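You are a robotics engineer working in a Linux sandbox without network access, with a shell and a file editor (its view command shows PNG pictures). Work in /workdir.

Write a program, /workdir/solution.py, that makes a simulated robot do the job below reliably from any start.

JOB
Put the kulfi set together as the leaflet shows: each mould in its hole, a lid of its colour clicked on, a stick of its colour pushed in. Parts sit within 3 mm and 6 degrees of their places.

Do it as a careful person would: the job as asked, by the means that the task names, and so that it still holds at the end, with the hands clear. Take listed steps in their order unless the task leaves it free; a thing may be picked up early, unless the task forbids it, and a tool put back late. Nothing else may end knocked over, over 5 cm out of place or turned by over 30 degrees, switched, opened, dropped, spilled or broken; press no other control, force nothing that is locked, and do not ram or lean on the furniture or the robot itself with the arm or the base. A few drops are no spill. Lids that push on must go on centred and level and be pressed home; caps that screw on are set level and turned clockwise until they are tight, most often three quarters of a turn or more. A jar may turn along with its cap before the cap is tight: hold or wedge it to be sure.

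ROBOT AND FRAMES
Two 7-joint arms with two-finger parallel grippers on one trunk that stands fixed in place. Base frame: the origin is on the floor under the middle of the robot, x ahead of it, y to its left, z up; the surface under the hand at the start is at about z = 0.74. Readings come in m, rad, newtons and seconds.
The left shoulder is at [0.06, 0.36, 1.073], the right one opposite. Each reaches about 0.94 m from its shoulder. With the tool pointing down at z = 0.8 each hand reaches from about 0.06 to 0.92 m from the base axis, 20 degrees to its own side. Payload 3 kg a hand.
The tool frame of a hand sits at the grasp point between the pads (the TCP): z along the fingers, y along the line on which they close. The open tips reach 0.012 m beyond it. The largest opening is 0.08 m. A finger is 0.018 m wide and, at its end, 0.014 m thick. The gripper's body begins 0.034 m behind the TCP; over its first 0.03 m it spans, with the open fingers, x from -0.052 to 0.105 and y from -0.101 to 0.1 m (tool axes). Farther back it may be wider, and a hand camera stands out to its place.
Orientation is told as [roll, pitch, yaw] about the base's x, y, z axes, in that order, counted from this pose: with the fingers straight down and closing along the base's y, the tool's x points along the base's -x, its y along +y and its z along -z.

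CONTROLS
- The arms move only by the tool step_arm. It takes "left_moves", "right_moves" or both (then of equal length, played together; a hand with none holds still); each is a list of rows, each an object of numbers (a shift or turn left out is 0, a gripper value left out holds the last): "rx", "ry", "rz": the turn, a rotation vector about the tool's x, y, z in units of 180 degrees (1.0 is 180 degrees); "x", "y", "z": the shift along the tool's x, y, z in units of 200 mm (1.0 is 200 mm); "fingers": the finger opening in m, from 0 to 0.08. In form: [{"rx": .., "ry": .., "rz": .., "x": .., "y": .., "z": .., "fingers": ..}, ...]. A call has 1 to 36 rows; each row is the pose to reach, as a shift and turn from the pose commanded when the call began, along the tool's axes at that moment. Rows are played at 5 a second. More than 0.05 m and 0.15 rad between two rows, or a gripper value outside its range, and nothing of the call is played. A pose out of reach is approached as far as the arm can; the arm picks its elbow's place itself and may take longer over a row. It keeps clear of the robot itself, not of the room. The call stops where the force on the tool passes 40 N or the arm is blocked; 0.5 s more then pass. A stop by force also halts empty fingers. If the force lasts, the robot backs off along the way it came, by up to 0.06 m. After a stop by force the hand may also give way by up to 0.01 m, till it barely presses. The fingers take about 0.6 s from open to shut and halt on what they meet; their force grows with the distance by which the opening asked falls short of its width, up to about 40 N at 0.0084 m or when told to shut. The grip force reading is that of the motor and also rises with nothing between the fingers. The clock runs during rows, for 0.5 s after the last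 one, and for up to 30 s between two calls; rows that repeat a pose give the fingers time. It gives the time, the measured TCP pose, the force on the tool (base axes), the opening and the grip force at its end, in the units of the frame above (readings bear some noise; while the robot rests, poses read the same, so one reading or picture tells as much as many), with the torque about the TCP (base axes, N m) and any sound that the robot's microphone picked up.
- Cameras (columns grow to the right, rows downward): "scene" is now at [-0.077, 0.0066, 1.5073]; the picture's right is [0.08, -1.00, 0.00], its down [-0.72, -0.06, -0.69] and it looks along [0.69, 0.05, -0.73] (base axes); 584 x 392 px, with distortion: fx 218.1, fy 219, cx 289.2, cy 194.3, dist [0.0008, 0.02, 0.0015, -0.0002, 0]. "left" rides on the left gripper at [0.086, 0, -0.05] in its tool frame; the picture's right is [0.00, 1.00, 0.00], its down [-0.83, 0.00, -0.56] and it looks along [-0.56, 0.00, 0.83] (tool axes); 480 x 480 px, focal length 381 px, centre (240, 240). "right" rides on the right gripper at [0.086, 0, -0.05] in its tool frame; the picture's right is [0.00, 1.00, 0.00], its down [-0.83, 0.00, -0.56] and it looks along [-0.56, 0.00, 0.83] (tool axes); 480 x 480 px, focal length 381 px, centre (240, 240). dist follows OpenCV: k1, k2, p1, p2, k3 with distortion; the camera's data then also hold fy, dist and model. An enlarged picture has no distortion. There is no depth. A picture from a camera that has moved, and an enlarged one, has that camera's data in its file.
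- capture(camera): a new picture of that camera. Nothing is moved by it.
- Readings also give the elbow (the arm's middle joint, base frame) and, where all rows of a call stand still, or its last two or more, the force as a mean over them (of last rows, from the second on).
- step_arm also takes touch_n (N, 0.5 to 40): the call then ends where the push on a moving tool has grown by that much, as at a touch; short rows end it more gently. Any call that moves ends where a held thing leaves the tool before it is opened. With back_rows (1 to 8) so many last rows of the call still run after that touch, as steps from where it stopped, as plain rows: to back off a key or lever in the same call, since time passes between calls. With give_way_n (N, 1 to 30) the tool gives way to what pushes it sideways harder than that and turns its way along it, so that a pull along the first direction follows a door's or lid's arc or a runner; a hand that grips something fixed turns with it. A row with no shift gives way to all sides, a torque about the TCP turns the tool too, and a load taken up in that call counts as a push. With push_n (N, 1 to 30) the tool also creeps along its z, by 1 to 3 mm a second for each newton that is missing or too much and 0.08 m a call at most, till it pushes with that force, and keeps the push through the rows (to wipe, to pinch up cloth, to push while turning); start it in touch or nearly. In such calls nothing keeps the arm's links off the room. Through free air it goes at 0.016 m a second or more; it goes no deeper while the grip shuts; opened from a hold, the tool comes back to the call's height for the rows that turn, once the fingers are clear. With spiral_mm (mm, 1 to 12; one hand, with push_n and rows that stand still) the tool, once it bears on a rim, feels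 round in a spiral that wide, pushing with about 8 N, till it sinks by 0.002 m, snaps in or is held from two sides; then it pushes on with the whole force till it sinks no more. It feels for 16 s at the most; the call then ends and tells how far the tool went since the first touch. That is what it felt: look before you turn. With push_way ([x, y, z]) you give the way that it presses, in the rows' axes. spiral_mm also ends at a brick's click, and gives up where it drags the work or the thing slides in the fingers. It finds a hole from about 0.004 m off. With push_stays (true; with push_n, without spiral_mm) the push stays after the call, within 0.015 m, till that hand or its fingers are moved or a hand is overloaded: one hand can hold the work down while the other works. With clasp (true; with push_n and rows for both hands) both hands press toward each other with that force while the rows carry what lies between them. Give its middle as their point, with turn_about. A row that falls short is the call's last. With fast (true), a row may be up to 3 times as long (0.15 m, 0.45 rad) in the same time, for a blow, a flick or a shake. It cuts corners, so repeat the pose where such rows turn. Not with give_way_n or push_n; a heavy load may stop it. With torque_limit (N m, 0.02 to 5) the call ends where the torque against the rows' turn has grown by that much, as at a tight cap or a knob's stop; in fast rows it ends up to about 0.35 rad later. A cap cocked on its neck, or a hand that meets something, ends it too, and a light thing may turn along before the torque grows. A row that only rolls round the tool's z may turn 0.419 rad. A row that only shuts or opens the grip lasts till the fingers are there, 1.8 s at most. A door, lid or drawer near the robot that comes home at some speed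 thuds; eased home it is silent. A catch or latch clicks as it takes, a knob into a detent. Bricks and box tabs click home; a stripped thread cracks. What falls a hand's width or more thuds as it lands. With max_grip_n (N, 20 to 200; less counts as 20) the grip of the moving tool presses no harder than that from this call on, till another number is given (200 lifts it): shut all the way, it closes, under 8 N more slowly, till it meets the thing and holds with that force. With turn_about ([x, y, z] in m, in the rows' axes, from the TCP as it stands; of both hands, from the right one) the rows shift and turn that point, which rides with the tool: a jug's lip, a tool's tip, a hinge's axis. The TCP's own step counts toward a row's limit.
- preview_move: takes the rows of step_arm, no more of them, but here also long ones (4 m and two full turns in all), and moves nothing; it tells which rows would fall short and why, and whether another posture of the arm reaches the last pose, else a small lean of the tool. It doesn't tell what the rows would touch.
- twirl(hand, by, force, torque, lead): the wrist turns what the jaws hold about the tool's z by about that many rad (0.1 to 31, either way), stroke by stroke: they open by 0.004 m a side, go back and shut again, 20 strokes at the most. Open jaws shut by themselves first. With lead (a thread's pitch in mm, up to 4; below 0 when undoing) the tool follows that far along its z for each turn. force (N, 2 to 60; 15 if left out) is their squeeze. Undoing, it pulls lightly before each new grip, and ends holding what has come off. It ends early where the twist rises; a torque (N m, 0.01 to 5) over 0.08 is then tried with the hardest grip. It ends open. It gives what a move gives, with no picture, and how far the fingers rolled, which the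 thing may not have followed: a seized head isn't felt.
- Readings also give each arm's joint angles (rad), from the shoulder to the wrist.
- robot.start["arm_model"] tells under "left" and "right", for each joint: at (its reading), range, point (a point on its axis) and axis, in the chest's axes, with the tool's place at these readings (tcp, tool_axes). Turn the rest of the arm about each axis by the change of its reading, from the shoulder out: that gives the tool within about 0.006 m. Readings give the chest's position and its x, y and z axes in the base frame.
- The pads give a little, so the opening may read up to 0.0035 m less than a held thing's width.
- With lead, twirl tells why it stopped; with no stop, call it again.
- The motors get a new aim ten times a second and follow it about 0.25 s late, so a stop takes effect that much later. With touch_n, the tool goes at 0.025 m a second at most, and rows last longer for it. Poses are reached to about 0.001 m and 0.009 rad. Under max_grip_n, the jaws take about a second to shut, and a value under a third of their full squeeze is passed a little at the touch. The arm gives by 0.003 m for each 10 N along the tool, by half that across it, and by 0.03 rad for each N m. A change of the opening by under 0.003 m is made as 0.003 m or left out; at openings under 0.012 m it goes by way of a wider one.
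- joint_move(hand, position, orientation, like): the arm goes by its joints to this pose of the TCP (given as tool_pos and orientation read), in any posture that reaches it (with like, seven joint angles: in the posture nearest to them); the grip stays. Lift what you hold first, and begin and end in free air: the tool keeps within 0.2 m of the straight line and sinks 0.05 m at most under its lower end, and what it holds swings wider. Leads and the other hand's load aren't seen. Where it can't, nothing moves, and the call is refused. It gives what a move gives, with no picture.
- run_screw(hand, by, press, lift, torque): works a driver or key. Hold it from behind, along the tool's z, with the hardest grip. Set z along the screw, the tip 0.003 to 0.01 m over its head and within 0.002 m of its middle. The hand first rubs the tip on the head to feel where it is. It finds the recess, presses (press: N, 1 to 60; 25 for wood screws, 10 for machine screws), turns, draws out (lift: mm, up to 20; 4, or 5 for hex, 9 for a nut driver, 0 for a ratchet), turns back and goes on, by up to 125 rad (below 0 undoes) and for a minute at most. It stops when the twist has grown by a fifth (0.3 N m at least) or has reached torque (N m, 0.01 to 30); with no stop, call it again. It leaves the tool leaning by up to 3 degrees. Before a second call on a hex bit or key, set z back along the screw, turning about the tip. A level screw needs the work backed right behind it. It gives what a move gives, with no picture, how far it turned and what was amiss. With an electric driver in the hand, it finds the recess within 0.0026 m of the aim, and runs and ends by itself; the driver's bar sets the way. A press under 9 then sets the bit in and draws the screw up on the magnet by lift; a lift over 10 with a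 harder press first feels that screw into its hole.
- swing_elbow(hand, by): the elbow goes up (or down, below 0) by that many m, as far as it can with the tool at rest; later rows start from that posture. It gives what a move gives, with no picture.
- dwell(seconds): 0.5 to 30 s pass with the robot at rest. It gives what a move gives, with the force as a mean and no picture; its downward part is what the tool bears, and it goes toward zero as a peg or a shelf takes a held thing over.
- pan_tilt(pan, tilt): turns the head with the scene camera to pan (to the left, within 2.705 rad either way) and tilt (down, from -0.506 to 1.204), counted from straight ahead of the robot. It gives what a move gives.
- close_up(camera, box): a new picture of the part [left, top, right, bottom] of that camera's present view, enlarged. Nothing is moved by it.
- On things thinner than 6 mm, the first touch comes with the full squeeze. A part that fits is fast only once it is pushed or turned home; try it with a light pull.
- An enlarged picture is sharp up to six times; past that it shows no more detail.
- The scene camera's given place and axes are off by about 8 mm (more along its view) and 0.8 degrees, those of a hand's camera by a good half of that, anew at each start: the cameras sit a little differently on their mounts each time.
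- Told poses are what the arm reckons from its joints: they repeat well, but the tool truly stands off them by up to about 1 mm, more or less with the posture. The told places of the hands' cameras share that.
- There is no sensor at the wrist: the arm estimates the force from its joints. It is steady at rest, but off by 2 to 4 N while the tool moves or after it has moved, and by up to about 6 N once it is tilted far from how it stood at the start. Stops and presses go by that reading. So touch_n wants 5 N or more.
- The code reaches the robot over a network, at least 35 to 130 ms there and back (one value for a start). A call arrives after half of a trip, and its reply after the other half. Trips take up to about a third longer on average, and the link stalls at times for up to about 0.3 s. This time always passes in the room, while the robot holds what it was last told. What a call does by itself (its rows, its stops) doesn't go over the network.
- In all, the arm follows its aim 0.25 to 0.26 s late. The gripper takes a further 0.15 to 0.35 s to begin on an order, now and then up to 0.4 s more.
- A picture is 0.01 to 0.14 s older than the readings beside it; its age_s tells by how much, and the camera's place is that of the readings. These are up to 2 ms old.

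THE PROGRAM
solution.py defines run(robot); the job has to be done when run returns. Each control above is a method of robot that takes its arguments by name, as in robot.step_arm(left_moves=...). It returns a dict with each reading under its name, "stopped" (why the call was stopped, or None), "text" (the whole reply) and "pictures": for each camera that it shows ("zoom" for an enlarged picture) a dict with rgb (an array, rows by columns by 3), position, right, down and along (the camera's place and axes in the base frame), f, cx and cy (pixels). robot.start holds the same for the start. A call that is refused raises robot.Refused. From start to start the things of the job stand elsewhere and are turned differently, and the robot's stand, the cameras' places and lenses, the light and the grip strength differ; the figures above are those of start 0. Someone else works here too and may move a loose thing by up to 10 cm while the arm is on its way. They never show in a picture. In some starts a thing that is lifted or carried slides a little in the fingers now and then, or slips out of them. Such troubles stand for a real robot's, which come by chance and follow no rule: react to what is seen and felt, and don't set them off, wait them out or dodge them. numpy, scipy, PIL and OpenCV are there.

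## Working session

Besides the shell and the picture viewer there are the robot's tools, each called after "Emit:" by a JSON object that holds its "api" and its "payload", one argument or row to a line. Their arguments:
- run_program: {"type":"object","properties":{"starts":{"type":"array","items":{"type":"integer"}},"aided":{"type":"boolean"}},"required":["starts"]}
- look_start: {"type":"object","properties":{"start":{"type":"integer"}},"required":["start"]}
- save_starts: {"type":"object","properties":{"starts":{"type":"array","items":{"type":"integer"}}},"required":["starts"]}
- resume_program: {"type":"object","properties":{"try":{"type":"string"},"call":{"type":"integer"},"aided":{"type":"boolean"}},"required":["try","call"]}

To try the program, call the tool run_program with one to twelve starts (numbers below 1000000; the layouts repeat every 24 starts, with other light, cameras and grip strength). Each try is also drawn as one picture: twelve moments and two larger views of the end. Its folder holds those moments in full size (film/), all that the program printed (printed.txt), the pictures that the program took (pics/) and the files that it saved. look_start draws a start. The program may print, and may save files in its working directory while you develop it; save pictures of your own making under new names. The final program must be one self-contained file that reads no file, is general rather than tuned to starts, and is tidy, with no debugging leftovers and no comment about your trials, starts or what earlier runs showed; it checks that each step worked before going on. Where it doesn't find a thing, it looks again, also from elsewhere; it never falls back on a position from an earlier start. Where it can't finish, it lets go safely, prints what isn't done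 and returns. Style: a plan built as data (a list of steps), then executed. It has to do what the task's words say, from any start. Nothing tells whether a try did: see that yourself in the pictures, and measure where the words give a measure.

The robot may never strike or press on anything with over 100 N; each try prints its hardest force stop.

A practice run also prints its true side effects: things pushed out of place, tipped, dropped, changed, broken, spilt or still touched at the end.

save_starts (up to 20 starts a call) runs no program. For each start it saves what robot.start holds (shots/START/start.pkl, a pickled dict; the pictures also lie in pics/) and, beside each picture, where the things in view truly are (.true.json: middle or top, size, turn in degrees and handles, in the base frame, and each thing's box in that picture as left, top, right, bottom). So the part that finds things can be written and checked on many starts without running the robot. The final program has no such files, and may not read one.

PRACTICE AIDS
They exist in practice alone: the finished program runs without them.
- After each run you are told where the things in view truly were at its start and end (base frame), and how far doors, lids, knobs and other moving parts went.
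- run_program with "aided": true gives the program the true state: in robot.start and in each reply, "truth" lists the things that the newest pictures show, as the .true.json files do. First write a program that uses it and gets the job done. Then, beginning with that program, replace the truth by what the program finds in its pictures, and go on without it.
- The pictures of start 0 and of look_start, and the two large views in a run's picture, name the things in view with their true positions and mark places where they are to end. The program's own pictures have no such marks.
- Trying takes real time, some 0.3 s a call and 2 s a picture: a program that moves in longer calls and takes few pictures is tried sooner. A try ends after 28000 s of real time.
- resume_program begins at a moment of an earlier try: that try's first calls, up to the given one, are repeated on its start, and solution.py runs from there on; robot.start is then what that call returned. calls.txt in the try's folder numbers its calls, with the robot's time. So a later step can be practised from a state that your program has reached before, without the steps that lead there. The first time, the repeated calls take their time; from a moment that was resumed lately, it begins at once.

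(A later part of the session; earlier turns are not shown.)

```bash
cd /workdir; sed -n 1,330p src/b_vision.py
```

```text
# ---------------------------------------------------------------- pictures

CAMERA_AT = np.array([0.0865, 0.0, -0.05])   # in the tool's axes
CAMERA_AXES = np.array([[0, -0.8269, -0.5623], [1, 0, 0], [0, -0.5623, 0.8269]])
GRID = 0.002
SURE = 0.5   # the support that shows a thing to be there


class View:
    """A hand camera's picture; `mount` is that camera's error (shift, turn) in its own axes.

    `scene` lists the things that may hide one another; `load` is what the hand holds.
    """

    def __init__(self, picture, mount, gap, scene=(), load=None):
        self.mount, self.scene = mount, scene
        self.f = picture["f"]
        self.centre = np.array([picture["cx"], picture["cy"]]) - 0.5
        self.told_at = np.array(picture["position"], float)
        told = np.array([picture[k] for k in ("right", "down", "along")], float).T
        self.told_axes = Rotation.from_matrix(told).as_matrix()
        tool = Rotation.from_matrix(told @ CAMERA_AXES.T).as_matrix()
        self.tool = Pose(self.told_at - tool @ CAMERA_AT, tool)
        self.gap, self.held = gap, load and self.tool.to_base(load)
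        self.rgb = self._balanced(picture["rgb"])
        self.labels, self.tints = self._labelled(1.0), self._labelled(0.55)
        self._blind = None, None

    @property
    def at(self):
        return self.told_at + self.told_axes @ self.mount[:3]

    @property
    def axes(self):
        return self.told_axes @ turn(self.mount[3:])

    @property
    def blind(self):
        """Mask of what the fingers hide."""
        mount, mask = self._blind
        if mask is None or np.abs(mount - self.mount).max() > 0.0005:
            self._blind = mount, mask = self.mount.copy(), self._fingers()
        return mask

    @property
    def masked(self):
        """Mask of what the fingers and their load hide."""
        return self.blind | self.covered(*pieces(self.held)) if self.held else self.blind

    def holds(self, key):
        return bool(self.held) and self.held.key == key

    def local(self, points):
        return (points - self.at) @ self.axes

    def project(self, points):
        local = self.local(points)
        return self.centre + self.f * local[..., :2] / np.maximum(local[..., 2:], 1e-3)

    def on_plane(self, pixels, z):
        rays = np.c_[(np.atleast_2d(pixels) - self.centre) / self.f, np.ones(np.size(pixels) // 2)]
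        rays = rays @ self.axes.T
        return self.at + rays * (z - self.at[2]) / rays[:, 2:]

    def from_above(self, image, z, fill):
        """The image laid onto the level plane at z, over the work area (rows x, columns y)."""
        corner = np.array([WORK_AREA[0], WORK_AREA[2], z]) - self.at
        lens = np.array([[self.f, 0, self.centre[0]], [0, self.f, self.centre[1]], [0, 0, 1]])
        warp = lens @ self.axes.T @ np.array([[0, GRID, 0], [GRID, 0, 0], corner]).T
        size = (round((WORK_AREA[3] - WORK_AREA[2]) / GRID), round((WORK_AREA[1] - WORK_AREA[0]) / GRID))
        flat = cv2.warpPerspective(image, warp, size, borderValue=fill,
                                   flags=cv2.INTER_NEAREST | cv2.WARP_INVERSE_MAP)
        depth = warp[2, 0] * np.arange(size[0]) + warp[2, 1] * np.arange(size[1])[:, None] + warp[2, 2]
        flat[depth < 0.02] = fill
        return flat

    def covered(self, *clouds):
        """Mask of the convex hulls of some clouds of points, as far as they are before the camera."""
        mask = np.zeros(self.labels.shape, np.uint8)
        for cloud in clouds:
            cloud = cloud[self.local(cloud)[:, 2] > 0.01]
            if len(cloud):
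                cv2.fillConvexPoly(mask, cv2.convexHull(np.int32(np.round(self.project(cloud)))), 1)
        return mask > 0

    def shows(self, points, key):
        """Which of the points of a thing are in the picture, neither hidden nor in front of their own colour."""
        others = [thing for thing in self.scene if thing.key != key]
        blind = self.blind if self.holds(key) else self.masked
        blind = blind | self.covered(*[piece for thing in others if thing.colour == key[1] for piece in pieces(thing)])
        clear = sample(np.uint8(blind), self.project(points)[:, None], 1)[:, 0] == 0
        clear &= self.local(points)[:, 2] > 0.03
        if clear.any() and others:
            rays = self.at - points[clear]
            steps = np.arange(0.003, 0.2, 0.006)[:, None, None]
            along = points[clear] + unit(rays) * np.minimum(steps, length(rays)[:, None])
            clear[clear] = clearance(along, others, 1e-4).min(0) > 0
        return clear

    @staticmethod
    def _balanced(rgb):
        rgb = rgb.astype(np.float32)
        some = rgb[::4, ::4].reshape(-1, 3) + 1
        some = some[some.min(1) > 35]
        grey = np.ones(3, np.float32) * 100
        for limit in (0.33, 0.12):
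            scaled = some / grey
            dull = 1 - scaled.min(1) / scaled.max(1) < limit
            if dull.sum() > 100:
                level = some[dull].mean(1, keepdims=True)
                grey = np.median(some[dull] / level, axis=0) * np.median(level)
        return (rgb / grey).astype(np.float32)

    def _labelled(self, strictness):
        hue, saturation, value = cv2.split(cv2.cvtColor(cv2.GaussianBlur(self.rgb, (0, 0), 0.7),
                                                        cv2.COLOR_RGB2HSV))
        hues, least = np.array(list(PAINTS.values()), np.float32).T
        off = np.abs((hue[..., None] - hues + 180) % 360 - 180)
        nearest = off.argmin(-1)
        painted = (off.min(-1) < 21) & (saturation > strictness * least[nearest]) & (saturation * value > 0.07 * strictness)
        return np.where(painted, nearest + 1, GREY).astype(np.uint8)

    def _fingers(self):
        clouds = []
        for side in (1, -1):
            for ends in (((0.012, 0.0, 0.015), (-0.007, 0.0, 0.015)),
                         ((-0.007, 0.008, 0.015), (-0.034, 0.016, 0.027))):
                cloud = [[x, side * (self.gap / 2 + y), z] for z, inner, outer in ends
                         for y in (inner, outer) for x in (-0.010, 0.010)]
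                clouds.append(self.tool.at + np.array(cloud) @ self.tool.axes.T)
        calibrated = np.any(self.mount)
        margin = 9 if calibrated else 61
        return cv2.dilate(self.covered(*clouds).astype(np.uint8), np.ones((margin, margin))) > 0


def sample(image, pixels, fill=0, smooth=False):
    pixels = np.clip(pixels, -9, 9999).astype(np.float32)
    return cv2.remap(image, pixels[..., 0], pixels[..., 1],
                     cv2.INTER_LINEAR if smooth else cv2.INTER_NEAREST, borderValue=fill)


# ---------------------------------------------------------------- fitting outlines

def silhouette(cloud, view):
    """Points round a convex piece, its outward normals there in the picture, and a test of how far out pixels lie."""
    flat = view.project(cloud)
    start = cv2.convexHull(np.float32(flat), returnPoints=False)[:, 0]
    end = np.roll(start, -1)
    sides = flat[end] - flat[start]
    lengths = length(sides) + 1e-9
    outward = np.c_[sides[:, 1], -sides[:, 0]] / lengths[:, None]
    ends = np.cumsum(lengths)
    marks = np.arange(0.5, ends[-1], max(2.5, ends[-1] / 160))
    side = np.searchsorted(ends, marks)
    rest = ((ends[side] - marks) / lengths[side])[:, None]
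    points = cloud[start[side]] * rest + cloud[end[side]] * (1 - rest)
    return points, outward[side], lambda pixels: (pixels @ outward.T - np.sum(outward * flat[start], 1)).max(1)


def part_outline(part, view):
    """Points on the part's silhouette, and its outward normals there in the picture."""
    points, normals, tests = zip(*[silhouette(cloud, view) for cloud in pieces(part)])
    owners = np.repeat(range(len(points)), list(map(len, points)))
    points, normals = np.vstack(points), np.vstack(normals)
    keep = (points - part.foot) @ part.axis > part.sunk - 1e-6
    for k, outside in enumerate(tests):
        keep &= (owners == k) | (outside(view.project(points)) > 2)
    return points[keep], normals[keep]


def inner_outline(lid, view):
    """The edges inside a lid's silhouette: those of its boss or, seen from below, of its hollow."""
    plate, inner = pieces(lid)
    if (view.at - lid.foot) @ lid.axis < 0:
        inner = lid.to_base(circle(HOLLOW_RADIUS, 0.0))
    points, normals, _ = silhouette(inner, view)
    inside = silhouette(plate, view)[2](view.project(points)) < -4
    return points[inside], normals[inside]


def mouth_outline(mould, view):
    return silhouette(mould.to_base(circle(MOUTH_RADIUS, HEIGHT["mould"])), view)[:2]


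def stand_outline(stand, view):
    """Points on those edges of the stand's top whose walls face away from the camera, with normals."""
    top = HEIGHT["stand"]
    ring = circle(1.0, 0.0, 36)
    points = [np.r_[hole, top] + ring * HOLE_RADIUS for hole in HOLES]
    walls = [-ring] * len(HOLES)
    for k, sign in itertools.product((0, 1), (1, -1)):
        edge = np.full((30, 3), top)
        edge[:, k] = sign * STAND_HALF[k]
        edge[:, 1 - k] = np.linspace(-0.95, 0.95, 30) * STAND_HALF[1 - k]
        points.append(edge)
        walls.append(np.tile(np.eye(3)[k] * sign, (30, 1)))
    points, walls = stand.to_base(np.vstack(points)), np.vstack(walls) @ stand.axes.T
    away = np.sum(walls * unit(points - view.at), axis=1) > -0.03
    points, walls = points[away], walls[away]
    flat = view.project(points)
    along = view.project(points + np.cross(stand.axis, walls) * 1e-3) - flat
    normals = unit(np.c_[along[:, 1], -along[:, 0]] + 1e-12)
    sides = np.sum(normals * (view.project(points + walls * 1e-3) - flat), axis=1)
    return points, normals * np.where(sides < 0, -1, 1)[:, None]


def find_edges(thing, view, reach):
    """Looks across the thing's outline, up to `reach` (m) to each side, for its true edge.

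    Gives the outline's points that show, their normals, how far out (px) the edge lies,
    and whether one was found.
    """
    found = [(np.zeros((0, 3)), np.zeros((0, 2)), np.zeros(0), np.zeros(0, bool))]
    middle = thing.middle
    depth = view.local(middle)[2]
    size = (0.14 if thing.kind == "stand" else 0.05) * view.f / max(depth, 1e-3)
    if depth > 0.055 and np.abs(view.project(middle) - view.centre).max() < view.centre.max() + size:
        outlines = [stand_outline if thing.kind == "stand" else part_outline]
        if thing.kind == "mould" and depth < 0.25 and thing.axis @ unit(view.at - thing.at(0.08)) > 0.2:
            outlines.append(mouth_outline)
        if thing.kind == "lid" and depth < 0.3:
            outlines.append(inner_outline)
        found += [edges_along(outline, thing, view, reach, view.f / depth) for outline in outlines]
    return [np.concatenate(column) for column in zip(*filter(None, found))]


def edges_along(outline, thing, view, reach, scale):
    points, normals = outline(thing, view)
    if len(points) < 6:
        return None
    paint = LABEL.get(thing.colour, GREY)
    blind = view.blind.astype(np.uint8)
    flat = view.project(points)
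    tests = flat[:, None] + normals[:, None] * np.array([-4, 0, 4])[:, None]
    shows = ~sample(blind, tests, 1).any(1) & view.shows(points, thing.key)
    if not view.holds(thing.key):   # another colour may be a part in front of it
        shows &= np.isin(sample(view.labels, tests)[:, 0], (GREY, paint, LABEL["wood"] if paint else GREY))
    if shows.sum() < 6:
        return None
    points, normals, flat = points[shows], normals[shows], flat[shows]

    span = max(3.0, reach * scale)
    pad = max(8, round(0.008 * scale))   # this and the shifts below count half pixels
    steps = np.arange(-2 * np.ceil(span) - pad, 2 * np.ceil(span) + pad + 1) / 2
    line = flat[:, None] + normals[:, None] * steps[:, None]
    aside = normals[:, None, ::-1] * [1, -1]
    colour = sum(sample(view.rgb, line + aside * k, smooth=True) for k in (-1, 0, 1)) / 3
    own = sample(view.labels, line, UNSEEN) == paint
    tinted = sample(view.tints, line, UNSEEN) == paint
    hidden = sample(blind, line, 1) > 0

    def shifted(values, by):
        return values[:, pad + by:len(steps) - pad + by]

    fall = shifted(colour, -2) - shifted(colour, 2)
    if outline is stand_outline:
        strength = fall.mean(-1)
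        right = shifted(own, -6) & (shifted(colour, -6).min(-1) > 0.75)
    elif outline is mouth_outline:
        brightness = cv2.blur(colour.mean(-1), (1, 3))
        inner, outer = shifted(brightness, -2), shifted(brightness, 2)
        strength = (outer - inner) / (inner + outer + 0.3)
        right = shifted(tinted, 2) | shifted(tinted, -3)
    elif outline is inner_outline:
        brightness = cv2.blur(colour.mean(-1), (1, 3))
        inner, outer = shifted(brightness, -3), shifted(brightness, 3)
        strength = np.abs(outer - inner) / (inner + outer + 0.05)
        right = shifted(tinted, -5) | (tinted.mean() > 0.3)
    else:
        chroma = fall - fall.mean(-1, keepdims=True)
        strength = np.linalg.norm(chroma, axis=-1) + 0.5 * np.abs(fall.mean(-1))
        # A mould's glossy wall turns grey toward its outline, so its colour may lie farther in.
        depths = (3, 6, pad // 2, pad) if thing.kind == "mould" else (3, 6)
        right = np.any([shifted(tinted, -by) for by in depths], axis=0)
        # From close by, a lid's top and the end of a mould may mirror the room altogether.
        if thing.kind != "stick" and scale > 2000 and right.any(1).mean() > 0.3:
            level = (points - thing.foot) @ thing.axis
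            right[level > 0.0095 if thing.kind == "lid" else level < 0.02] = True
        right &= ~shifted(own, 4) & ~shifted(own, 7)
    right &= ~shifted(hidden, -4) & ~shifted(hidden, 4) & (strength > 0.035)
    right[:, 1:-1] &= (strength[:, 1:-1] >= strength[:, :-2]) & (strength[:, 1:-1] >= strength[:, 2:])
    right[:, [0, -1]] = False
    steps = steps[pad:-pad]
    score = right * np.sqrt(np.abs(strength)) * np.exp(-0.7 * (steps / span) ** 2)
    rows, best = np.arange(len(points)), np.clip(score.argmax(1), 1, len(steps) - 2)
    before, peak, after = (strength[rows, best + k] for k in (-1, 0, 1))
    between = np.clip(0.25 * (after - before) / np.maximum(2 * peak - before - after, 1e-6), -0.5, 0.5)
    return points, normals, steps[best] + between, score.max(1) > 0


def fit(things, views, slack, reaches=(0.006, 0.003, 0.0015, 0.001), frame=np.eye(3), pivot=None, mounts=False):
    """Moves copies of the things so that their outlines match the pictures.

    `slack` is how far each may be off: three shifts and three turns along `frame`, or a
    function of the thing that gives these.  They turn about their middles, or about the
    point at the height `pivot` of their axes.  With `mounts`, the cameras' mounts are fitted too.
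    """
    things = [replace(thing) for thing in things]
    pivots = [HEIGHT[thing.kind] / 2 if pivot is None else pivot for thing in things]
    cameras = list({id(view.mount): view.mount for view in views}.values()) if mounts else []
    slacks = [slack(thing) if callable(slack) else slack for thing in things]
    slacks += [[0.006] * 3 + [0.012] * 3] * len(cameras)
    stiffness = 1 / np.maximum(np.ravel(slacks), 1e-7) ** 2
    moved = np.r_[np.zeros(6 * len(things)), np.ravel(cameras)]
    for reach in reaches:
        blocks = []
        for (k, thing), view in itertools.product(enumerate(things), views):
            points, normals, offsets, found = find_edges(thing, view, reach)
            if found.sum() < 6:
                continue
            points, normals, local = points[found], normals[found], view.local(points[found])
            slope = np.c_[normals, -np.sum(normals * local[:, :2], axis=1) / local[:, 2]]
            slope *= view.f / local[:, 2:]
            in_base = slope @ view.axes.T
            arms = points - thing.at(pivots[k])
            rows = np.c_[in_base @ frame, np.cross(arms, in_base) @ frame]
            columns = np.arange(6) + 6 * k
            for c, camera in enumerate(cameras):
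                if camera is view.mount:
                    rows = np.c_[rows, -slope, -np.cross(local, slope)]
                    columns = np.r_[columns, np.arange(6) + 6 * (len(things) + c)]
            spread = max(0.6, 0.35 * reach * view.f / local[:, 2].mean())
            blocks.append((rows, columns, offsets[found], spread))
        step = np.zeros(len(moved))
        for softness in (3, 1.5, 1, 1):
            matrix, pull = np.diag(stiffness), -stiffness * moved
            for rows, columns, offsets, spread in blocks:
                misses = (offsets - rows @ step[columns]) / (spread * softness)
                weights = min(1, 40 / len(rows)) / spread ** 2 / (1 + misses ** 2) ** 2
                matrix[np.ix_(columns, columns)] += rows.T @ (rows * weights[:, None])
```

```bash
cd /workdir; sed -n 330,620p src/b_vision.py
```

```text
                matrix[np.ix_(columns, columns)] += rows.T @ (rows * weights[:, None])
                pull[columns] += rows.T @ (offsets * weights)
            step = np.linalg.solve(matrix, pull)
        moved += step
        for thing, height, change in zip(things, pivots, step.reshape(-1, 6)):
            centre = thing.at(height) + frame @ change[:3]
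            thing.axes = turn(frame @ change[3:]) @ thing.axes
            thing.foot = centre - thing.axis * height
        for camera, change in zip(cameras, step.reshape(-1, 6)[len(things):]):
            camera += change
    for thing in things:
        thing.support = support(thing, views)
    return things


def support(thing, views, within=0.0012):
    """The share of the thing's outline that lies on edges of its colour."""
    hits, shown = 0, 0
    for view in views:
        points, _, offsets, found = find_edges(thing, view, within)
        if len(points):
            limit = np.maximum(2.4, within * view.f / view.local(points)[:, 2])
            hits += np.sum(found & (np.abs(offsets) < limit))
            shown += len(points)
    return hits / (shown + 10)


def snugness(thing, views):
    """Like the support, but an edge counts the more, the closer it lies and the more it crosses the axis."""
    hits, shown = 0, 0
    for view in views:
        _, normals, offsets, found = find_edges(thing, view, 0.001)
        weights = 1 + 5 * (normals @ unit(view.project(thing.middle) - view.project(thing.foot) + 1e-9)) ** 2
        hits += np.sum(weights * found / (1 + offsets ** 2))
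        shown += weights.sum()
    return hits / (shown + 20)


def fit_either_way_up(thing, view):
    """The thing in a close picture.  From afar, a lid on the table looks much the same on its boss."""
    if thing.kind != "lid" or not thing.level or heights(thing)[0] > TABLE + 0.012:
        return fit([thing], [view], close_by)[0]
    flipped = set_on_table(thing.posed(thing.middle, -np.sign(thing.axis[2]) * UP))
    return max(fit([thing, flipped], [view], close_by),
               key=lambda lid: snugness(lid, [view]) - 50 * abs(heights(lid)[0] - TABLE))


def resting(thing):
    """The slack of a thing at rest: standing on the table or in the rack, or else fallen."""
    if thing.kind == "stand":
        return [0.02, 0.02, 0, 0, 0, 0.2]
    if not thing.level:
        return [0.02, 0.02, 0.0005, 0.02, 0.02, 0.3]
    return [0.02, 0.02, 0, 0.03, 0.03, 0] if thing.kind == "stick" else [0.02, 0.02, 0, 0, 0, 0]


def close_by(thing):
    """The same in a close picture, where its size tells how far off it is better than the arm does."""
    return np.maximum(resting(thing), [0, 0, 0.002, 0, 0, 0])


# ---------------------------------------------------------------- finding things

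# Discs (radius, height) well inside each part.
CORES = {"mould": [(0.012, 0.030), (0.015, 0.055), (0.018, 0.078)],
         "lid": [(0.021, 0.002), (0.022, 0.010)],
         "stick": [(0.004, 0.063), (0.004, 0.075), (0.004, 0.087)]}


def grid_point(row, column, z):
    return np.array([WORK_AREA[0] + row * GRID, WORK_AREA[2] + column * GRID, z])


def disc(radius):
    reach = round(radius / GRID)
    kernel = np.hypot(*np.mgrid[-reach:reach + 1, -reach:reach + 1]) <= reach + 0.3
    return np.float32(kernel / kernel.sum())


def peaks(score, count, least):
    score = score.copy()
    for _ in range(count):
        row, column = np.unravel_index(score.argmax(), score.shape)
        if score[row, column] < least:
            return
        yield row, column
        cv2.circle(score, (int(column), int(row)), round(0.03 / GRID), 0, -1)


def best_places(views, images, z, masks, step):
    """Where a flat pattern at height z lies: (score, yaw, place), best first.

    `masks` gives the pattern's bright region and its darker ones, from its own coordinates.
    """
    total, count = 0, 0
    for view, image in zip(views, images):
        flat = view.from_above(np.where(view.masked, -1, image).astype(np.float32), z, -1)[::2, ::2]
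        total, count = total + flat.clip(0), count + (flat >= 0)
    mosaic = np.float32(total / (count + 0.05))
    cells = np.moveaxis(np.mgrid[-42:43, -42:43], 0, -1) * 2 * GRID
    options = []
    for yaw in np.radians(np.arange(0, 180, step)):
        bright, *darker = [cv2.filter2D(mosaic, -1, np.float32(mask / mask.sum()))
                           for mask in masks(cells @ turn(UP * yaw)[:2, :2])]
        score = np.prod([(bright - level).clip(0) for level in darker], axis=0)
        row, column = np.unravel_index(score.argmax(), score.shape)
        options.append((score.max(), yaw, grid_point(2 * row, 2 * column, TABLE)))
    return sorted(options, key=lambda option: -option[0])


def find_stand(views):
    """The white plate with six holes."""
    def masks(local):
        edge = (np.abs(local) - STAND_HALF).max(-1)
        hole = np.linalg.norm(local[:, :, None] - HOLES, axis=-1).min(-1) - HOLE_RADIUS
        return (edge < -0.003) & (hole > 0.003), hole < -0.003, (edge > 0.004) & (edge < 0.018)

    whites = [np.minimum(view.rgb.min(-1), 1.8) for view in views]
    stands = [Thing("stand", "white", foot, turn(UP * yaw))
              for _, yaw, foot in best_places(views, whites, TABLE + HEIGHT["stand"], masks, 6)[:3]]
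    return max(fit(stands, views, resting, (0.010, 0.006, 0.003, 0.0015)), key=lambda s: s.support)


def find_rack(views):
    """The wooden block that the sticks come in."""
    def masks(local):
        edge = (np.abs(local) - RACK_HALF).max(-1)
        return edge < 0, (edge > 0.002) & (edge < 0.016)

    woods = [view.labels == LABEL["wood"] for view in views]
    score, yaw, foot = best_places(views, woods, TABLE + HEIGHT["rack"], masks, 2)[0]
    return Thing("rack", "wood", foot, turn(UP * yaw), score)


def find_spots(views, things):
    """Places where a part may be put down: among the things, or beside them and well inside the grey top."""
    bare = 0
    for view in views:
        rgb = cv2.GaussianBlur(view.rgb, (0, 0), 2)
        grey = (np.ptp(rgb, axis=-1) < 0.08 * rgb.mean(-1)) & (np.abs(rgb.mean(-1) - 1) < 0.3)
        bare = bare + view.from_above(np.float32(~view.masked * (2 * grey - 1)), TABLE, 0)
    contours = cv2.findContours(np.uint8(bare > 0), cv2.RETR_EXTERNAL, cv2.CHAIN_APPROX_SIMPLE)[0]
    columns, rows = max(contours, key=cv2.contourArea)[:, 0].T
    feet = np.array([thing.foot for thing in things])
    corners = np.array([grid_point(*cell, TABLE) for cell in zip(rows, columns)])
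    spots = np.array([(x, y, TABLE) for x in np.arange(feet[:, 0].min(), WORK_AREA[1], 0.02)
                      for y in np.arange(*WORK_AREA[2:], 0.02)])
    hulls = [cv2.convexHull(np.float32(points[:, :2])) for points in (feet, corners)]
    among, on_top = np.array([[cv2.pointPolygonTest(hull, (x, y), True) for x, y, _ in spots] for hull in hulls])
    return spots[(among > -0.01) | ((among > -0.25) & (on_top > 0.08))]


def read_leaflet(view):
    """The leaflet's "from above" panel: its colours, row by row from the top left, and its pose."""
    discs = []
    for colour in COLOURS:
        mask = cv2.morphologyEx(np.uint8(view.labels == LABEL[colour]), cv2.MORPH_CLOSE, np.ones((3, 3)))
        for contour in cv2.findContours(mask, cv2.RETR_EXTERNAL, cv2.CHAIN_APPROX_NONE)[0]:
            area = cv2.contourArea(contour)
            if area > 60 and len(contour) > 5:
                centre, (short, long), _ = cv2.fitEllipse(contour)
                if abs(area - np.pi / 4 * short * long) < 0.05 * area and long < 2 * short:
                    discs.append((colour, np.array(centre), area))
    lattice = np.array([[i, j, 0.0] for j in (0.5, -0.5) for i in (-1, 0, 1)]) * LEAFLET_PITCH
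    for _, middle, area in discs:
        six = [d for d in discs if np.linalg.norm(d[1] - middle) < 2.7 * area ** 0.5 and 0.6 < d[2] / area < 1.6]
        if sorted(d[0] for d in six) != sorted(COLOURS):
            continue
        spots = view.on_plane(np.array([d[1] for d in six]), TABLE + LEAFLET_PANEL_Z)
        spots -= spots.mean(0)
        right = np.linalg.svd(spots)[2][0]
        right *= -np.sign(right[1])
        far_first = np.argsort(-spots @ np.cross(UP, right))
        order = [k for row in far_first.reshape(2, 3) for k in sorted(row, key=lambda k: spots[k] @ right)]
        pixels = np.array([six[k][1] for k in order])
        heights = TABLE + LEAFLET_PANEL_Z + lattice[:, 1] * np.cos(LEAFLET_LEAN)
        spots = np.array([view.on_plane(pixel, z)[0] for pixel, z in zip(pixels, heights)])
        right = unit(lattice[:, 0] @ spots)
        up = UP * np.cos(LEAFLET_LEAN) + np.cross(UP, right) * np.sin(LEAFLET_LEAN)
        panel = Thing("leaflet", "white", spots.mean(0), np.array([right, up, np.cross(right, up)]).T)
        if np.abs(panel.to_base(lattice) - spots).max() < 0.15 * LEAFLET_PITCH:
            return [six[k][0] for k in order], panel
    return None


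def paint_maps(views, known):
    """The pictures' labels, unseen where the hand or a known thing is in the way."""
    maps = []
    for view in views:
        labels = np.where(view.masked, UNSEEN, view.labels).astype(np.uint8)
        for thing in known:
            cover = cv2.dilate(np.uint8(view.covered(*pieces(thing))), np.ones((7, 7))) > 0
            own = thing.kind == "leaflet" or labels == LABEL.get(thing.colour, GREY)
            labels[cover & own] = UNSEEN
        maps.append(labels)
    return maps


def votes(views, maps, colour, discs):
    """How far the pictures agree, at each place of the table, on discs (radius, z) of this colour."""
    counts = np.zeros(2, object)
    for radius, z in discs:
        flats = np.array([view.from_above(labels, z, UNSEEN) for view, labels in zip(views, maps)])
        for k, label in enumerate((LABEL[colour], GREY)):
            counts[k] += cv2.filter2D(np.float32((flats == label).sum(0)), -1, disc(radius)) / len(discs)
    return counts[0] / (counts[0] + 2 * counts[1] + 1)


def find_upright(key, views, maps):
    """The likeliest pose of a part that stands on the table or in the rack."""
    kind, colour = key
    z = TABLE + LOOSE_FOOT[kind]
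    score = votes(views, maps, colour, [(radius, z + height) for radius, height in CORES[kind]])
    guesses = [Thing(kind, colour, grid_point(row, column, z), sunk=HEIGHT["rack"] * (kind == "stick"))
               for row, column in peaks(score, 3, 0.2)]
    return max(fit(guesses, views, resting), key=lambda guess: guess.support) if guesses else None


def find_paint(colour, views, maps):
    """Points where the pictures agree on something of this colour, the likeliest first."""
    levels = TABLE + np.arange(0.006, 0.12, 0.008)
    scores = np.array([votes(views, maps, colour, [(0.004, z)]) for z in levels])
    blurred = np.array([cv2.GaussianBlur(score, (0, 0), 3) for score in scores])
    return [grid_point(row, column, levels[blurred[:, row, column].argmax()])
            for row, column in peaks(blurred.max(0), 3, 0.12)]


def find_fallen(key, point, views, maps):
    """The pose, however it is turned, in which a part near the point best covers its paint."""
    part = Thing(*key, point)
    sights = []
    for view, labels in zip(views, maps):
        near = view.covered(point + np.array(list(itertools.product((-0.06, 0.06), repeat=3))))
        paint = (labels == LABEL[part.colour]) & near
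        if paint.sum() > 40:
            sights.append((view, np.where(paint, 1.0, np.where(labels == GREY, -1.0, 0.0))[::2, ::2], paint.sum() / 4))
    if len(sights) < 2:
        return None
    clouds = [np.vstack([circle(*c, 16) for c in piece]) - UP * HEIGHT[part.kind] / 2 for piece in SHAPES[part.kind]]

    def mismatch(middle, axes):
        total = 100 * len(sights) * max(0, TABLE - 0.003 - min((middle + cloud @ axes.T)[:, 2].min() for cloud in clouds))
        for view, worth, area in sights:
            mask = np.zeros(worth.shape, np.uint8)
            for cloud in clouds:
                flat = np.clip(view.project(middle + cloud @ axes.T), -999, 999)
                cv2.fillConvexPoly(mask, cv2.convexHull(np.int32(8 * flat)), 1, shift=4)
            total -= worth[mask > 0].sum() / area
        return total / len(sights)

    def climbed(middle, axes, steps):
        best = mismatch(middle, axes)
        for step in steps:
            for change in np.vstack([np.eye(5), -np.eye(5)] * 2) * step:
                other = middle + change[:3], axes @ turn(np.r_[30 * change[3:], 0])
                if mismatch(*other) < best:
                    (middle, axes), best = other, mismatch(*other)
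        return best, middle, axes

    directions = [heading(yaw) * np.sin(lean) + UP * np.cos(lean) for lean in np.linspace(0, np.pi, 5)
                  for yaw in np.linspace(0, 2 * np.pi, round(1 + 9 * np.sin(lean)), endpoint=False)]
    rough = sorted((climbed(point, swing(UP, axis), (0.010, 0.005)) for axis in directions), key=lambda r: r[0])
    fine = [climbed(middle, axes, (0.005, 0.003, 0.002, 0.001)) for _, middle, axes in rough[:5]]
    guesses = [part.posed(middle, axes[:, 2]) for _, middle, axes in fine]
    guesses = fit(guesses, views, [0.004, 0.004, 0.004, 0.15, 0.15, 0.15], (0.004, 0.003, 0.0015, 0.001))
    return max(guesses, key=lambda guess: guess.support - mismatch(guess.middle, guess.axes))


def stray_paint(view, point):
    """Whether a picture shows, close to the point, a part's colour where no such part is known."""
    labels = paint_maps([view], view.scene)[0]
    near = view.covered(np.r_[point[:2], TABLE] + np.vstack([circle(0.09, 0.0), circle(0.06, 0.03)]))
    stray = near & np.isin(labels, [LABEL[colour] for colour in COLOURS])
    width = max(5, round(0.008 * view.f / view.local(point)[2]))
    return cv2.erode(np.uint8(stray), np.ones((width, width)), borderValue=0).any()
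```

```bash
cd /workdir; dev/build.sh; cat dev/lib.py; cat dev/t47.py; cat dev/t48.py; cat dev/brief.py; cat dev/ed.py; cat dev/resume.py
```

```text
1841 solution.py
import sys,pickle,time,glob,json,os
exec(''.join(open(f).read() for f in sorted(glob.glob('/workdir/src/[a-z]_*.py'))))
np.set_printoptions(precision=2,suppress=True,linewidth=170)
class Run:
    def __init__(s,name):
        s.dir=glob.glob(f'/workdir/runs/{name}*')[0]
        s.V=pickle.load(open(s.dir+'/views.pkl','rb'))
        s.files=[f for f in sorted(glob.glob(s.dir+'/pics/*.png'),key=lambda f:int(os.path.basename(f).split('_')[0])) if not os.path.basename(f).startswith('000_')]
    def view(s,n,mount=None):
        e=s.V[n-1]; f=s.files[n-1]; p=json.load(open(f[:-3]+'json')); p['rgb']=cv2.imread(f)[...,::-1]
        return View(p,(e['mount'].copy() if mount is None else mount),e['gap'],list(s.things(n).values()),s.load(n))
    def mounts(s): return {e['side']:e['mount'].copy() for e in s.V}
    def things(s,n): return {t.name:t for t in (Thing(**d) for d in s.V[n-1]['things'])}
    def load(s,n): return s.V[n-1]['load'] and Thing(**s.V[n-1]['load'])
    def truth(s,n): return s.V[n-1]['truth']
def overlay(v,things,scale=1,reach=0.001,tag=''):
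    im=cv2.resize(np.uint8(np.clip(v.rgb*110,0,255))[...,::-1],None,fx=scale,fy=scale,interpolation=cv2.INTER_CUBIC).copy()
    for t in things:
        if t.kind in('rack','leaflet'): continue
        P,n,o,ok=find_edges(t,v,reach)
        if len(P)==0: continue
        for p,k in zip(v.project(P),ok):
            cv2.circle(im,tuple(np.int32(np.round((p+0.5)*scale-0.5))),1,(255,255,0) if k else (0,0,255),-1)
    im=im[::-1,::-1].copy(); cv2.putText(im,str(tag),(5,im.shape[0]-8),0,0.6,(0,255,255),1)
    return im
def sheet(ims,n=3,name='v'):
    ims=list(ims)
    while len(ims)%n: ims.append(np.zeros_like(ims[0]))
    cv2.imwrite(f'/workdir/dev/{name}.png',np.vstack([np.hstack(ims[i:i+n]) for i in range(0,len(ims),n)]))
exec(open('/workdir/dev/t24.py').read().split('seen={}')[0])
def seated(j,key,views):
    for view in views: view.scene=[j.stand]+[j.seat(o) for o in j.home|{key}]
    seat=j.seat(key); part=fit([seat],views,[0.002,0.002,0.002,0.02,0.02,0],(0.003,0.0015,0.001))[0]
    return part.support,length(part.foot-seat.foot)*1e3
def state(r,n):
    j=Job(FakeRobot()); T=list(r.things(n).values()); j.stand,j.rack,j.leaflet=T[:3]; j.parts={t.key:t for t in T[3:]}; j.colours=['red','yellow','green','blue','pink','purple']
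    j.home={k for k,t in j.parts.items() if length(t.foot-j.seat(k).foot)<0.003}; return j
def show(name,j,views):
    j.find_stand_again(views)
    print(name,'stand %.2f'%j.stand.support,' | '.join(kind+' '+' '.join(('%.2f'%seated(j,(kind,c),views)[0])+('' if (kind,c) in j.home else '*') for c in j.colours) for kind in KINDS[1:]),flush=True)
if __name__=='__main__':
  for d in sorted(glob.glob('/workdir/runs/029*')+glob.glob('/workdir/runs/026*')):
    r=Run(os.path.basename(d)); N=len(r.V); j=state(r,N)
    if len(j.home)==18: show(os.path.basename(d),j,[r.view(n) for n in range(N-5,N+1)])
  for run,a in(('030_start55',173),('030_start57',182),('030_start62',167),('030_start63',146),('030_start48',174)):
    r=Run(run); j=state(r,a); show(run+' far',j,[r.view(n) for n in range(a,a+12)]); show(run+' near',j,[r.view(n) for n in range(a+12,a+18)])
# what the planner does with a fallen part, from the state of a run at picture n
exec(open('/workdir/dev/t47.py').read().split("if __name__")[0])
def ang(axes):
    y,p,r=Rotation.from_matrix(axes@DOWN).as_euler('ZYX',degrees=True); return f"yaw {y:.0f} tilt {-p:.0f}"
def tell(t): return t and f'{t.grasp.hand.side} cost {t.cost:.1f} (grasp {t.grasp.cost:.1f} m{t.grasp.margin} {ang(t.grasp.pose.axes)} z {t.grasp.pose.at[2]:.4f}) -> {t.goal.foot.round(3)} lean {np.degrees(t.goal.lean):.0f} {ang(t.axes)}'
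def options(j,key):
    G=j.grasps(key,j.things(but=key)); t0=time.time()
    print('  grasps',len(G),min([g.cost for g in G],default=None)); print('  direct',tell(best_transfer(G,j.seat(key),j.round_seat(key)))); print('  detour',tell(j.detour(key)),'%.1fs'%(time.time()-t0))
def full(run,n):
    r=Run(run); j=state(r,n); j.spots=setup(r.dir).spots; return r,j
if __name__=='__main__':
  for run,n,key in(('030_start55',191,('stick','blue')),('030_start57',200,('stick','pink')),('030_start62',185,('stick','blue')),('030_start63',164,('stick','yellow'))):
    r,j=full(run,n); print(run,j.parts[key].middle*1e3); options(j,key)
  r,j=full('030_start48',186); key=('stick','purple'); close=[r.view(n) for n in range(186,192)]; far=[r.view(n) for n in range(174,186)]
  for v in close+far: v.scene=[]
  for p in find_paint('purple',far,paint_maps(far,j.things())):
    q=find_fallen(key,p,close,paint_maps(close,j.things())); print(p*1e3,q and (q.middle*1e3,q.axis,q.support))
    for v in close: v.scene=j.things()
    q=find_fallen(key,p,close,paint_maps(close,j.things())); print(p*1e3,q and (q.middle*1e3,q.axis,q.support))
  print(j.rack.foot*1e3,np.degrees(j.rack.yaw),r.truth(190)['purple stick'])
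import sys,glob,re
for d in sorted(sum([glob.glob(f'/workdir/runs/{a}*') for a in sys.argv[1:]],[])):
    try: L=open(d+'/log.txt').read().split('\n')
    except FileNotFoundError: continue
    out=[]; cur=None; tries=0; notes=[]
    def flush():
        if cur and (tries>1 or notes): out.append(f'{cur} tries {tries} '+' | '.join(notes))
    for l in L:
        m=re.match(r'\[(\d+)s p(\d+)\] PICK (\w+ \w+) (\w+)',l)
        if m: flush(); cur=f'p{m[2]} {m[3]} {m[4]}'; tries=0; notes=[]
        elif 'seat off' in l: tries+=1
        elif any(k in l for k in ('SHORT','SLID','PUT','!!','FIND ALL')) and 'END' not in l and 'put together' not in l:
            (notes if cur else out).append(l[:95])
        elif 'load sup' in l:
            s=float(re.search(r'sup ([\d.]+)',l)[1]); mv=float(re.search(r'moved ([\d.]+)',l)[1])
            if s<0.7 or mv>5: notes.append(f"load {l.split(']')[0][1:]} sup {s} mv {mv}")
        elif 'sight' in l or 'seated' in l:
            s=float(re.search(r'sup ([\d.]+)',l)[1])
            if 0<s<0.62: notes.append(l[:60])
    flush()
    print(d.split('/')[-1], L[-2][:60]); print('\n'.join('    '+o[:420] for o in out))
def sub(f,a,b):
    s=open(f).read(); assert s.count(a)==1,(f,a,s.count(a))
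    open(f,'w').write(s.replace(a,b))
H,V,A,P,J,R=[f'/workdir/src/{n}.py' for n in('a_head','b_vision','c_arms','d_planner','e_job','f_run')]
T='/workdir/dev/tail.py'
# dev build that takes over the knowledge of RUN at picture N:  resume.py RUN N [extra.py]
exec(open('/workdir/dev/lib.py').read())
import base64,subprocess
r=Run(sys.argv[1]); n=int(sys.argv[2]); M=r.mounts()
n0=next(e['n'] for e in r.V if np.any(e['mount']))
far=[r.view(e['n'],M[e['side']]) for e in r.V[:n0]]; T=list(r.things(n).values())
T0=[Thing(**t) for t in pickle.load(open(r.dir+'/things.pkl','rb'))]
state=dict(things=[vars(t) for t in T],mounts=M,spots=find_spots([v for v in far if v.at[2]>1.19],T0))
subprocess.run(['/workdir/dev/build.sh','dev'])
open('/workdir/solution.py','a').write('''
import base64
_STATE = pickle.loads(base64.b64decode(%r))
def _restore(j):
    T = [Thing(**t) for t in _STATE['things']]
    j.stand, j.rack, j.leaflet = T[:3]; j.parts = {t.key: t for t in T[3:]}; j.spots = _STATE['spots']
    j.colours = ['red', 'yellow', 'green', 'blue', 'pink', 'purple']
    j.home = {k for k, t in j.parts.items() if length(t.foot - j.seat(k).foot) < 0.003}
    for h in j.hands: h.mount[:] = _STATE['mounts'][h.side]
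    _extra(j)
    j.find_all(j.survey())
def _extra(j): pass
Job.learn_table = _restore
if any(t['kind'] == 'mould' and t['sunk'] for t in _STATE['things']):
    Job.draw_stand_near = Job.clear_stand = lambda j: None
''' % base64.b64encode(pickle.dumps(state)) + (open(sys.argv[3]).read() if sys.argv[3:] else ''))
```

Emit:
{"api": "run_program", "payload": {
  "starts": [73,74],
  "aided": true
}}

```text
start 73: the program ran to its end; ended at 765 s after 439 calls; force stops 0; side effects: none; picture: runs/032_start73/film.png
truly, at the start (base frame, m): kulfi stand middle [0.806, 0.02, 0.765], turned 165.0 degrees; red mould middle [0.67, 0.276, 0.78], turned -94.0 degrees; red stick middle [0.575, -0.042, 0.791], turned -98.0 degrees; yellow mould middle [0.649, 0.208, 0.78], turned -179.0 degrees; yellow stick middle [0.595, 0.091, 0.791], turned -98.0 degrees; green mould middle [0.765, 0.189, 0.78], turned 177.0 degrees; green stick middle [0.569, -0.087, 0.791], turned -98.0 degrees; blue mould middle [0.832, 0.336, 0.78], turned -3.0 degrees; blue stick middle [0.582, 0.002, 0.791], turned -98.0 degrees; pink mould middle [0.749, 0.368, 0.78], turned 34.0 degrees; pink stick middle [0.563, -0.131, 0.791], turned -98.0 degrees; purple mould middle [0.568, 0.277, 0.78], turned -96.0 degrees; purple stick middle [0.588, 0.047, 0.791], turned -98.0 degrees; red lid middle [0.897, -0.198, 0.749], turned 156.0 degrees; yellow lid middle [0.928, -0.325, 0.749], turned 140.0 degrees; green lid middle [0.679, -0.141, 0.749], turned -96.0 degrees
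truly, at the end (base frame, m): kulfi stand middle [0.702, 0.005, 0.765], turned -105.0 degrees; red mould middle [0.753, 0.064, 0.788], turned -115.0 degrees; red stick middle [0.754, 0.063, 0.826], turned -78.0 degrees; yellow mould middle [0.736, -0.004, 0.788], turned 170.0 degrees; yellow stick middle [0.737, -0.004, 0.826], turned -98.0 degrees; green mould middle [0.718, -0.071, 0.788], turned -175.0 degrees; green stick middle [0.719, -0.071, 0.826], turned -99.0 degrees; blue mould middle [0.687, 0.082, 0.788], turned -25.0 degrees; blue stick middle [0.686, 0.082, 0.826], turned -128.0 degrees; pink mould middle [0.669, 0.014, 0.788], turned 4.0 degrees; pink stick middle [0.669, 0.014, 0.826], turned -79.0 degrees; purple mould middle [0.65, -0.053, 0.788], turned -105.0 degrees; purple stick middle [0.65, -0.053, 0.826], turned -99.0 degrees; red lid middle [0.753, 0.064, 0.829], turned -175.0 degrees; yellow lid middle [0.736, -0.004, 0.829], turned 78.0 degrees; green lid middle [0.718, -0.071, 0.829], turned -158.0 degrees
The kulfi set is put together.

start 74: the program ran to its end; ended at 839 s after 460 calls; force stops 0; side effects: none; picture: runs/032_start74/film.png
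truly, at the start (base frame, m): kulfi stand middle [0.789, 0.127, 0.765], turned 97.0 degrees; red mould middle [0.663, 0.267, 0.78], turned -75.0 degrees; red stick middle [0.549, 0.012, 0.791], turned -90.0 degrees; yellow mould middle [0.614, 0.424, 0.78], turned -17.0 degrees; yellow stick middle [0.549, 0.147, 0.791], turned -90.0 degrees; green mould middle [0.616, 0.137, 0.78], turned 178.0 degrees; green stick middle [0.549, -0.033, 0.791], turned -90.0 degrees; blue mould middle [0.549, 0.293, 0.78], turned -52.0 degrees; blue stick middle [0.549, 0.057, 0.791], turned -90.0 degrees; pink mould middle [0.477, 0.078, 0.78], turned -174.0 degrees; pink stick middle [0.549, -0.078, 0.791], turned -90.0 degrees; purple mould middle [0.76, 0.3, 0.78], turned 7.0 degrees; purple stick middle [0.549, 0.102, 0.791], turned -90.0 degrees; red lid middle [0.666, -0.162, 0.749], turned -94.0 degrees; yellow lid middle [0.64, -0.237, 0.749], turned -98.0 degrees; green lid middle [0.861, -0.396, 0.749], turned 40.0 degrees
truly, at the end (base frame, m): kulfi stand middle [0.685, -0.009, 0.765], turned 77.0 degrees; red mould middle [0.734, 0.051, 0.788], turned -94.0 degrees; red stick middle [0.735, 0.051, 0.826], turned -79.0 degrees; yellow mould middle [0.72, -0.017, 0.788], turned -49.0 degrees; yellow stick middle [0.719, -0.017, 0.826], turned -92.0 degrees; green mould middle [0.703, -0.085, 0.788], turned 80.0 degrees; green stick middle [0.704, -0.085, 0.826], turned -100.0 degrees; blue mould middle [0.667, 0.068, 0.788], turned -60.0 degrees; blue stick middle [0.667, 0.068, 0.826], turned -80.0 degrees; pink mould middle [0.651, -0.001, 0.788], turned 146.0 degrees; pink stick middle [0.651, -0.001, 0.826], turned -70.0 degrees; purple mould middle [0.635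, -0.069, 0.788], turned -12.0 degrees; purple stick middle [0.635, -0.07, 0.826], turned -101.0 degrees; red lid middle [0.734, 0.051, 0.829], turned -132.0 degrees; yellow lid middle [0.72, -0.017, 0.829], turned -121.0 degrees; green lid middle [0.703, -0.085, 0.829], turned 84.0 degrees
The kulfi set is put together.
```

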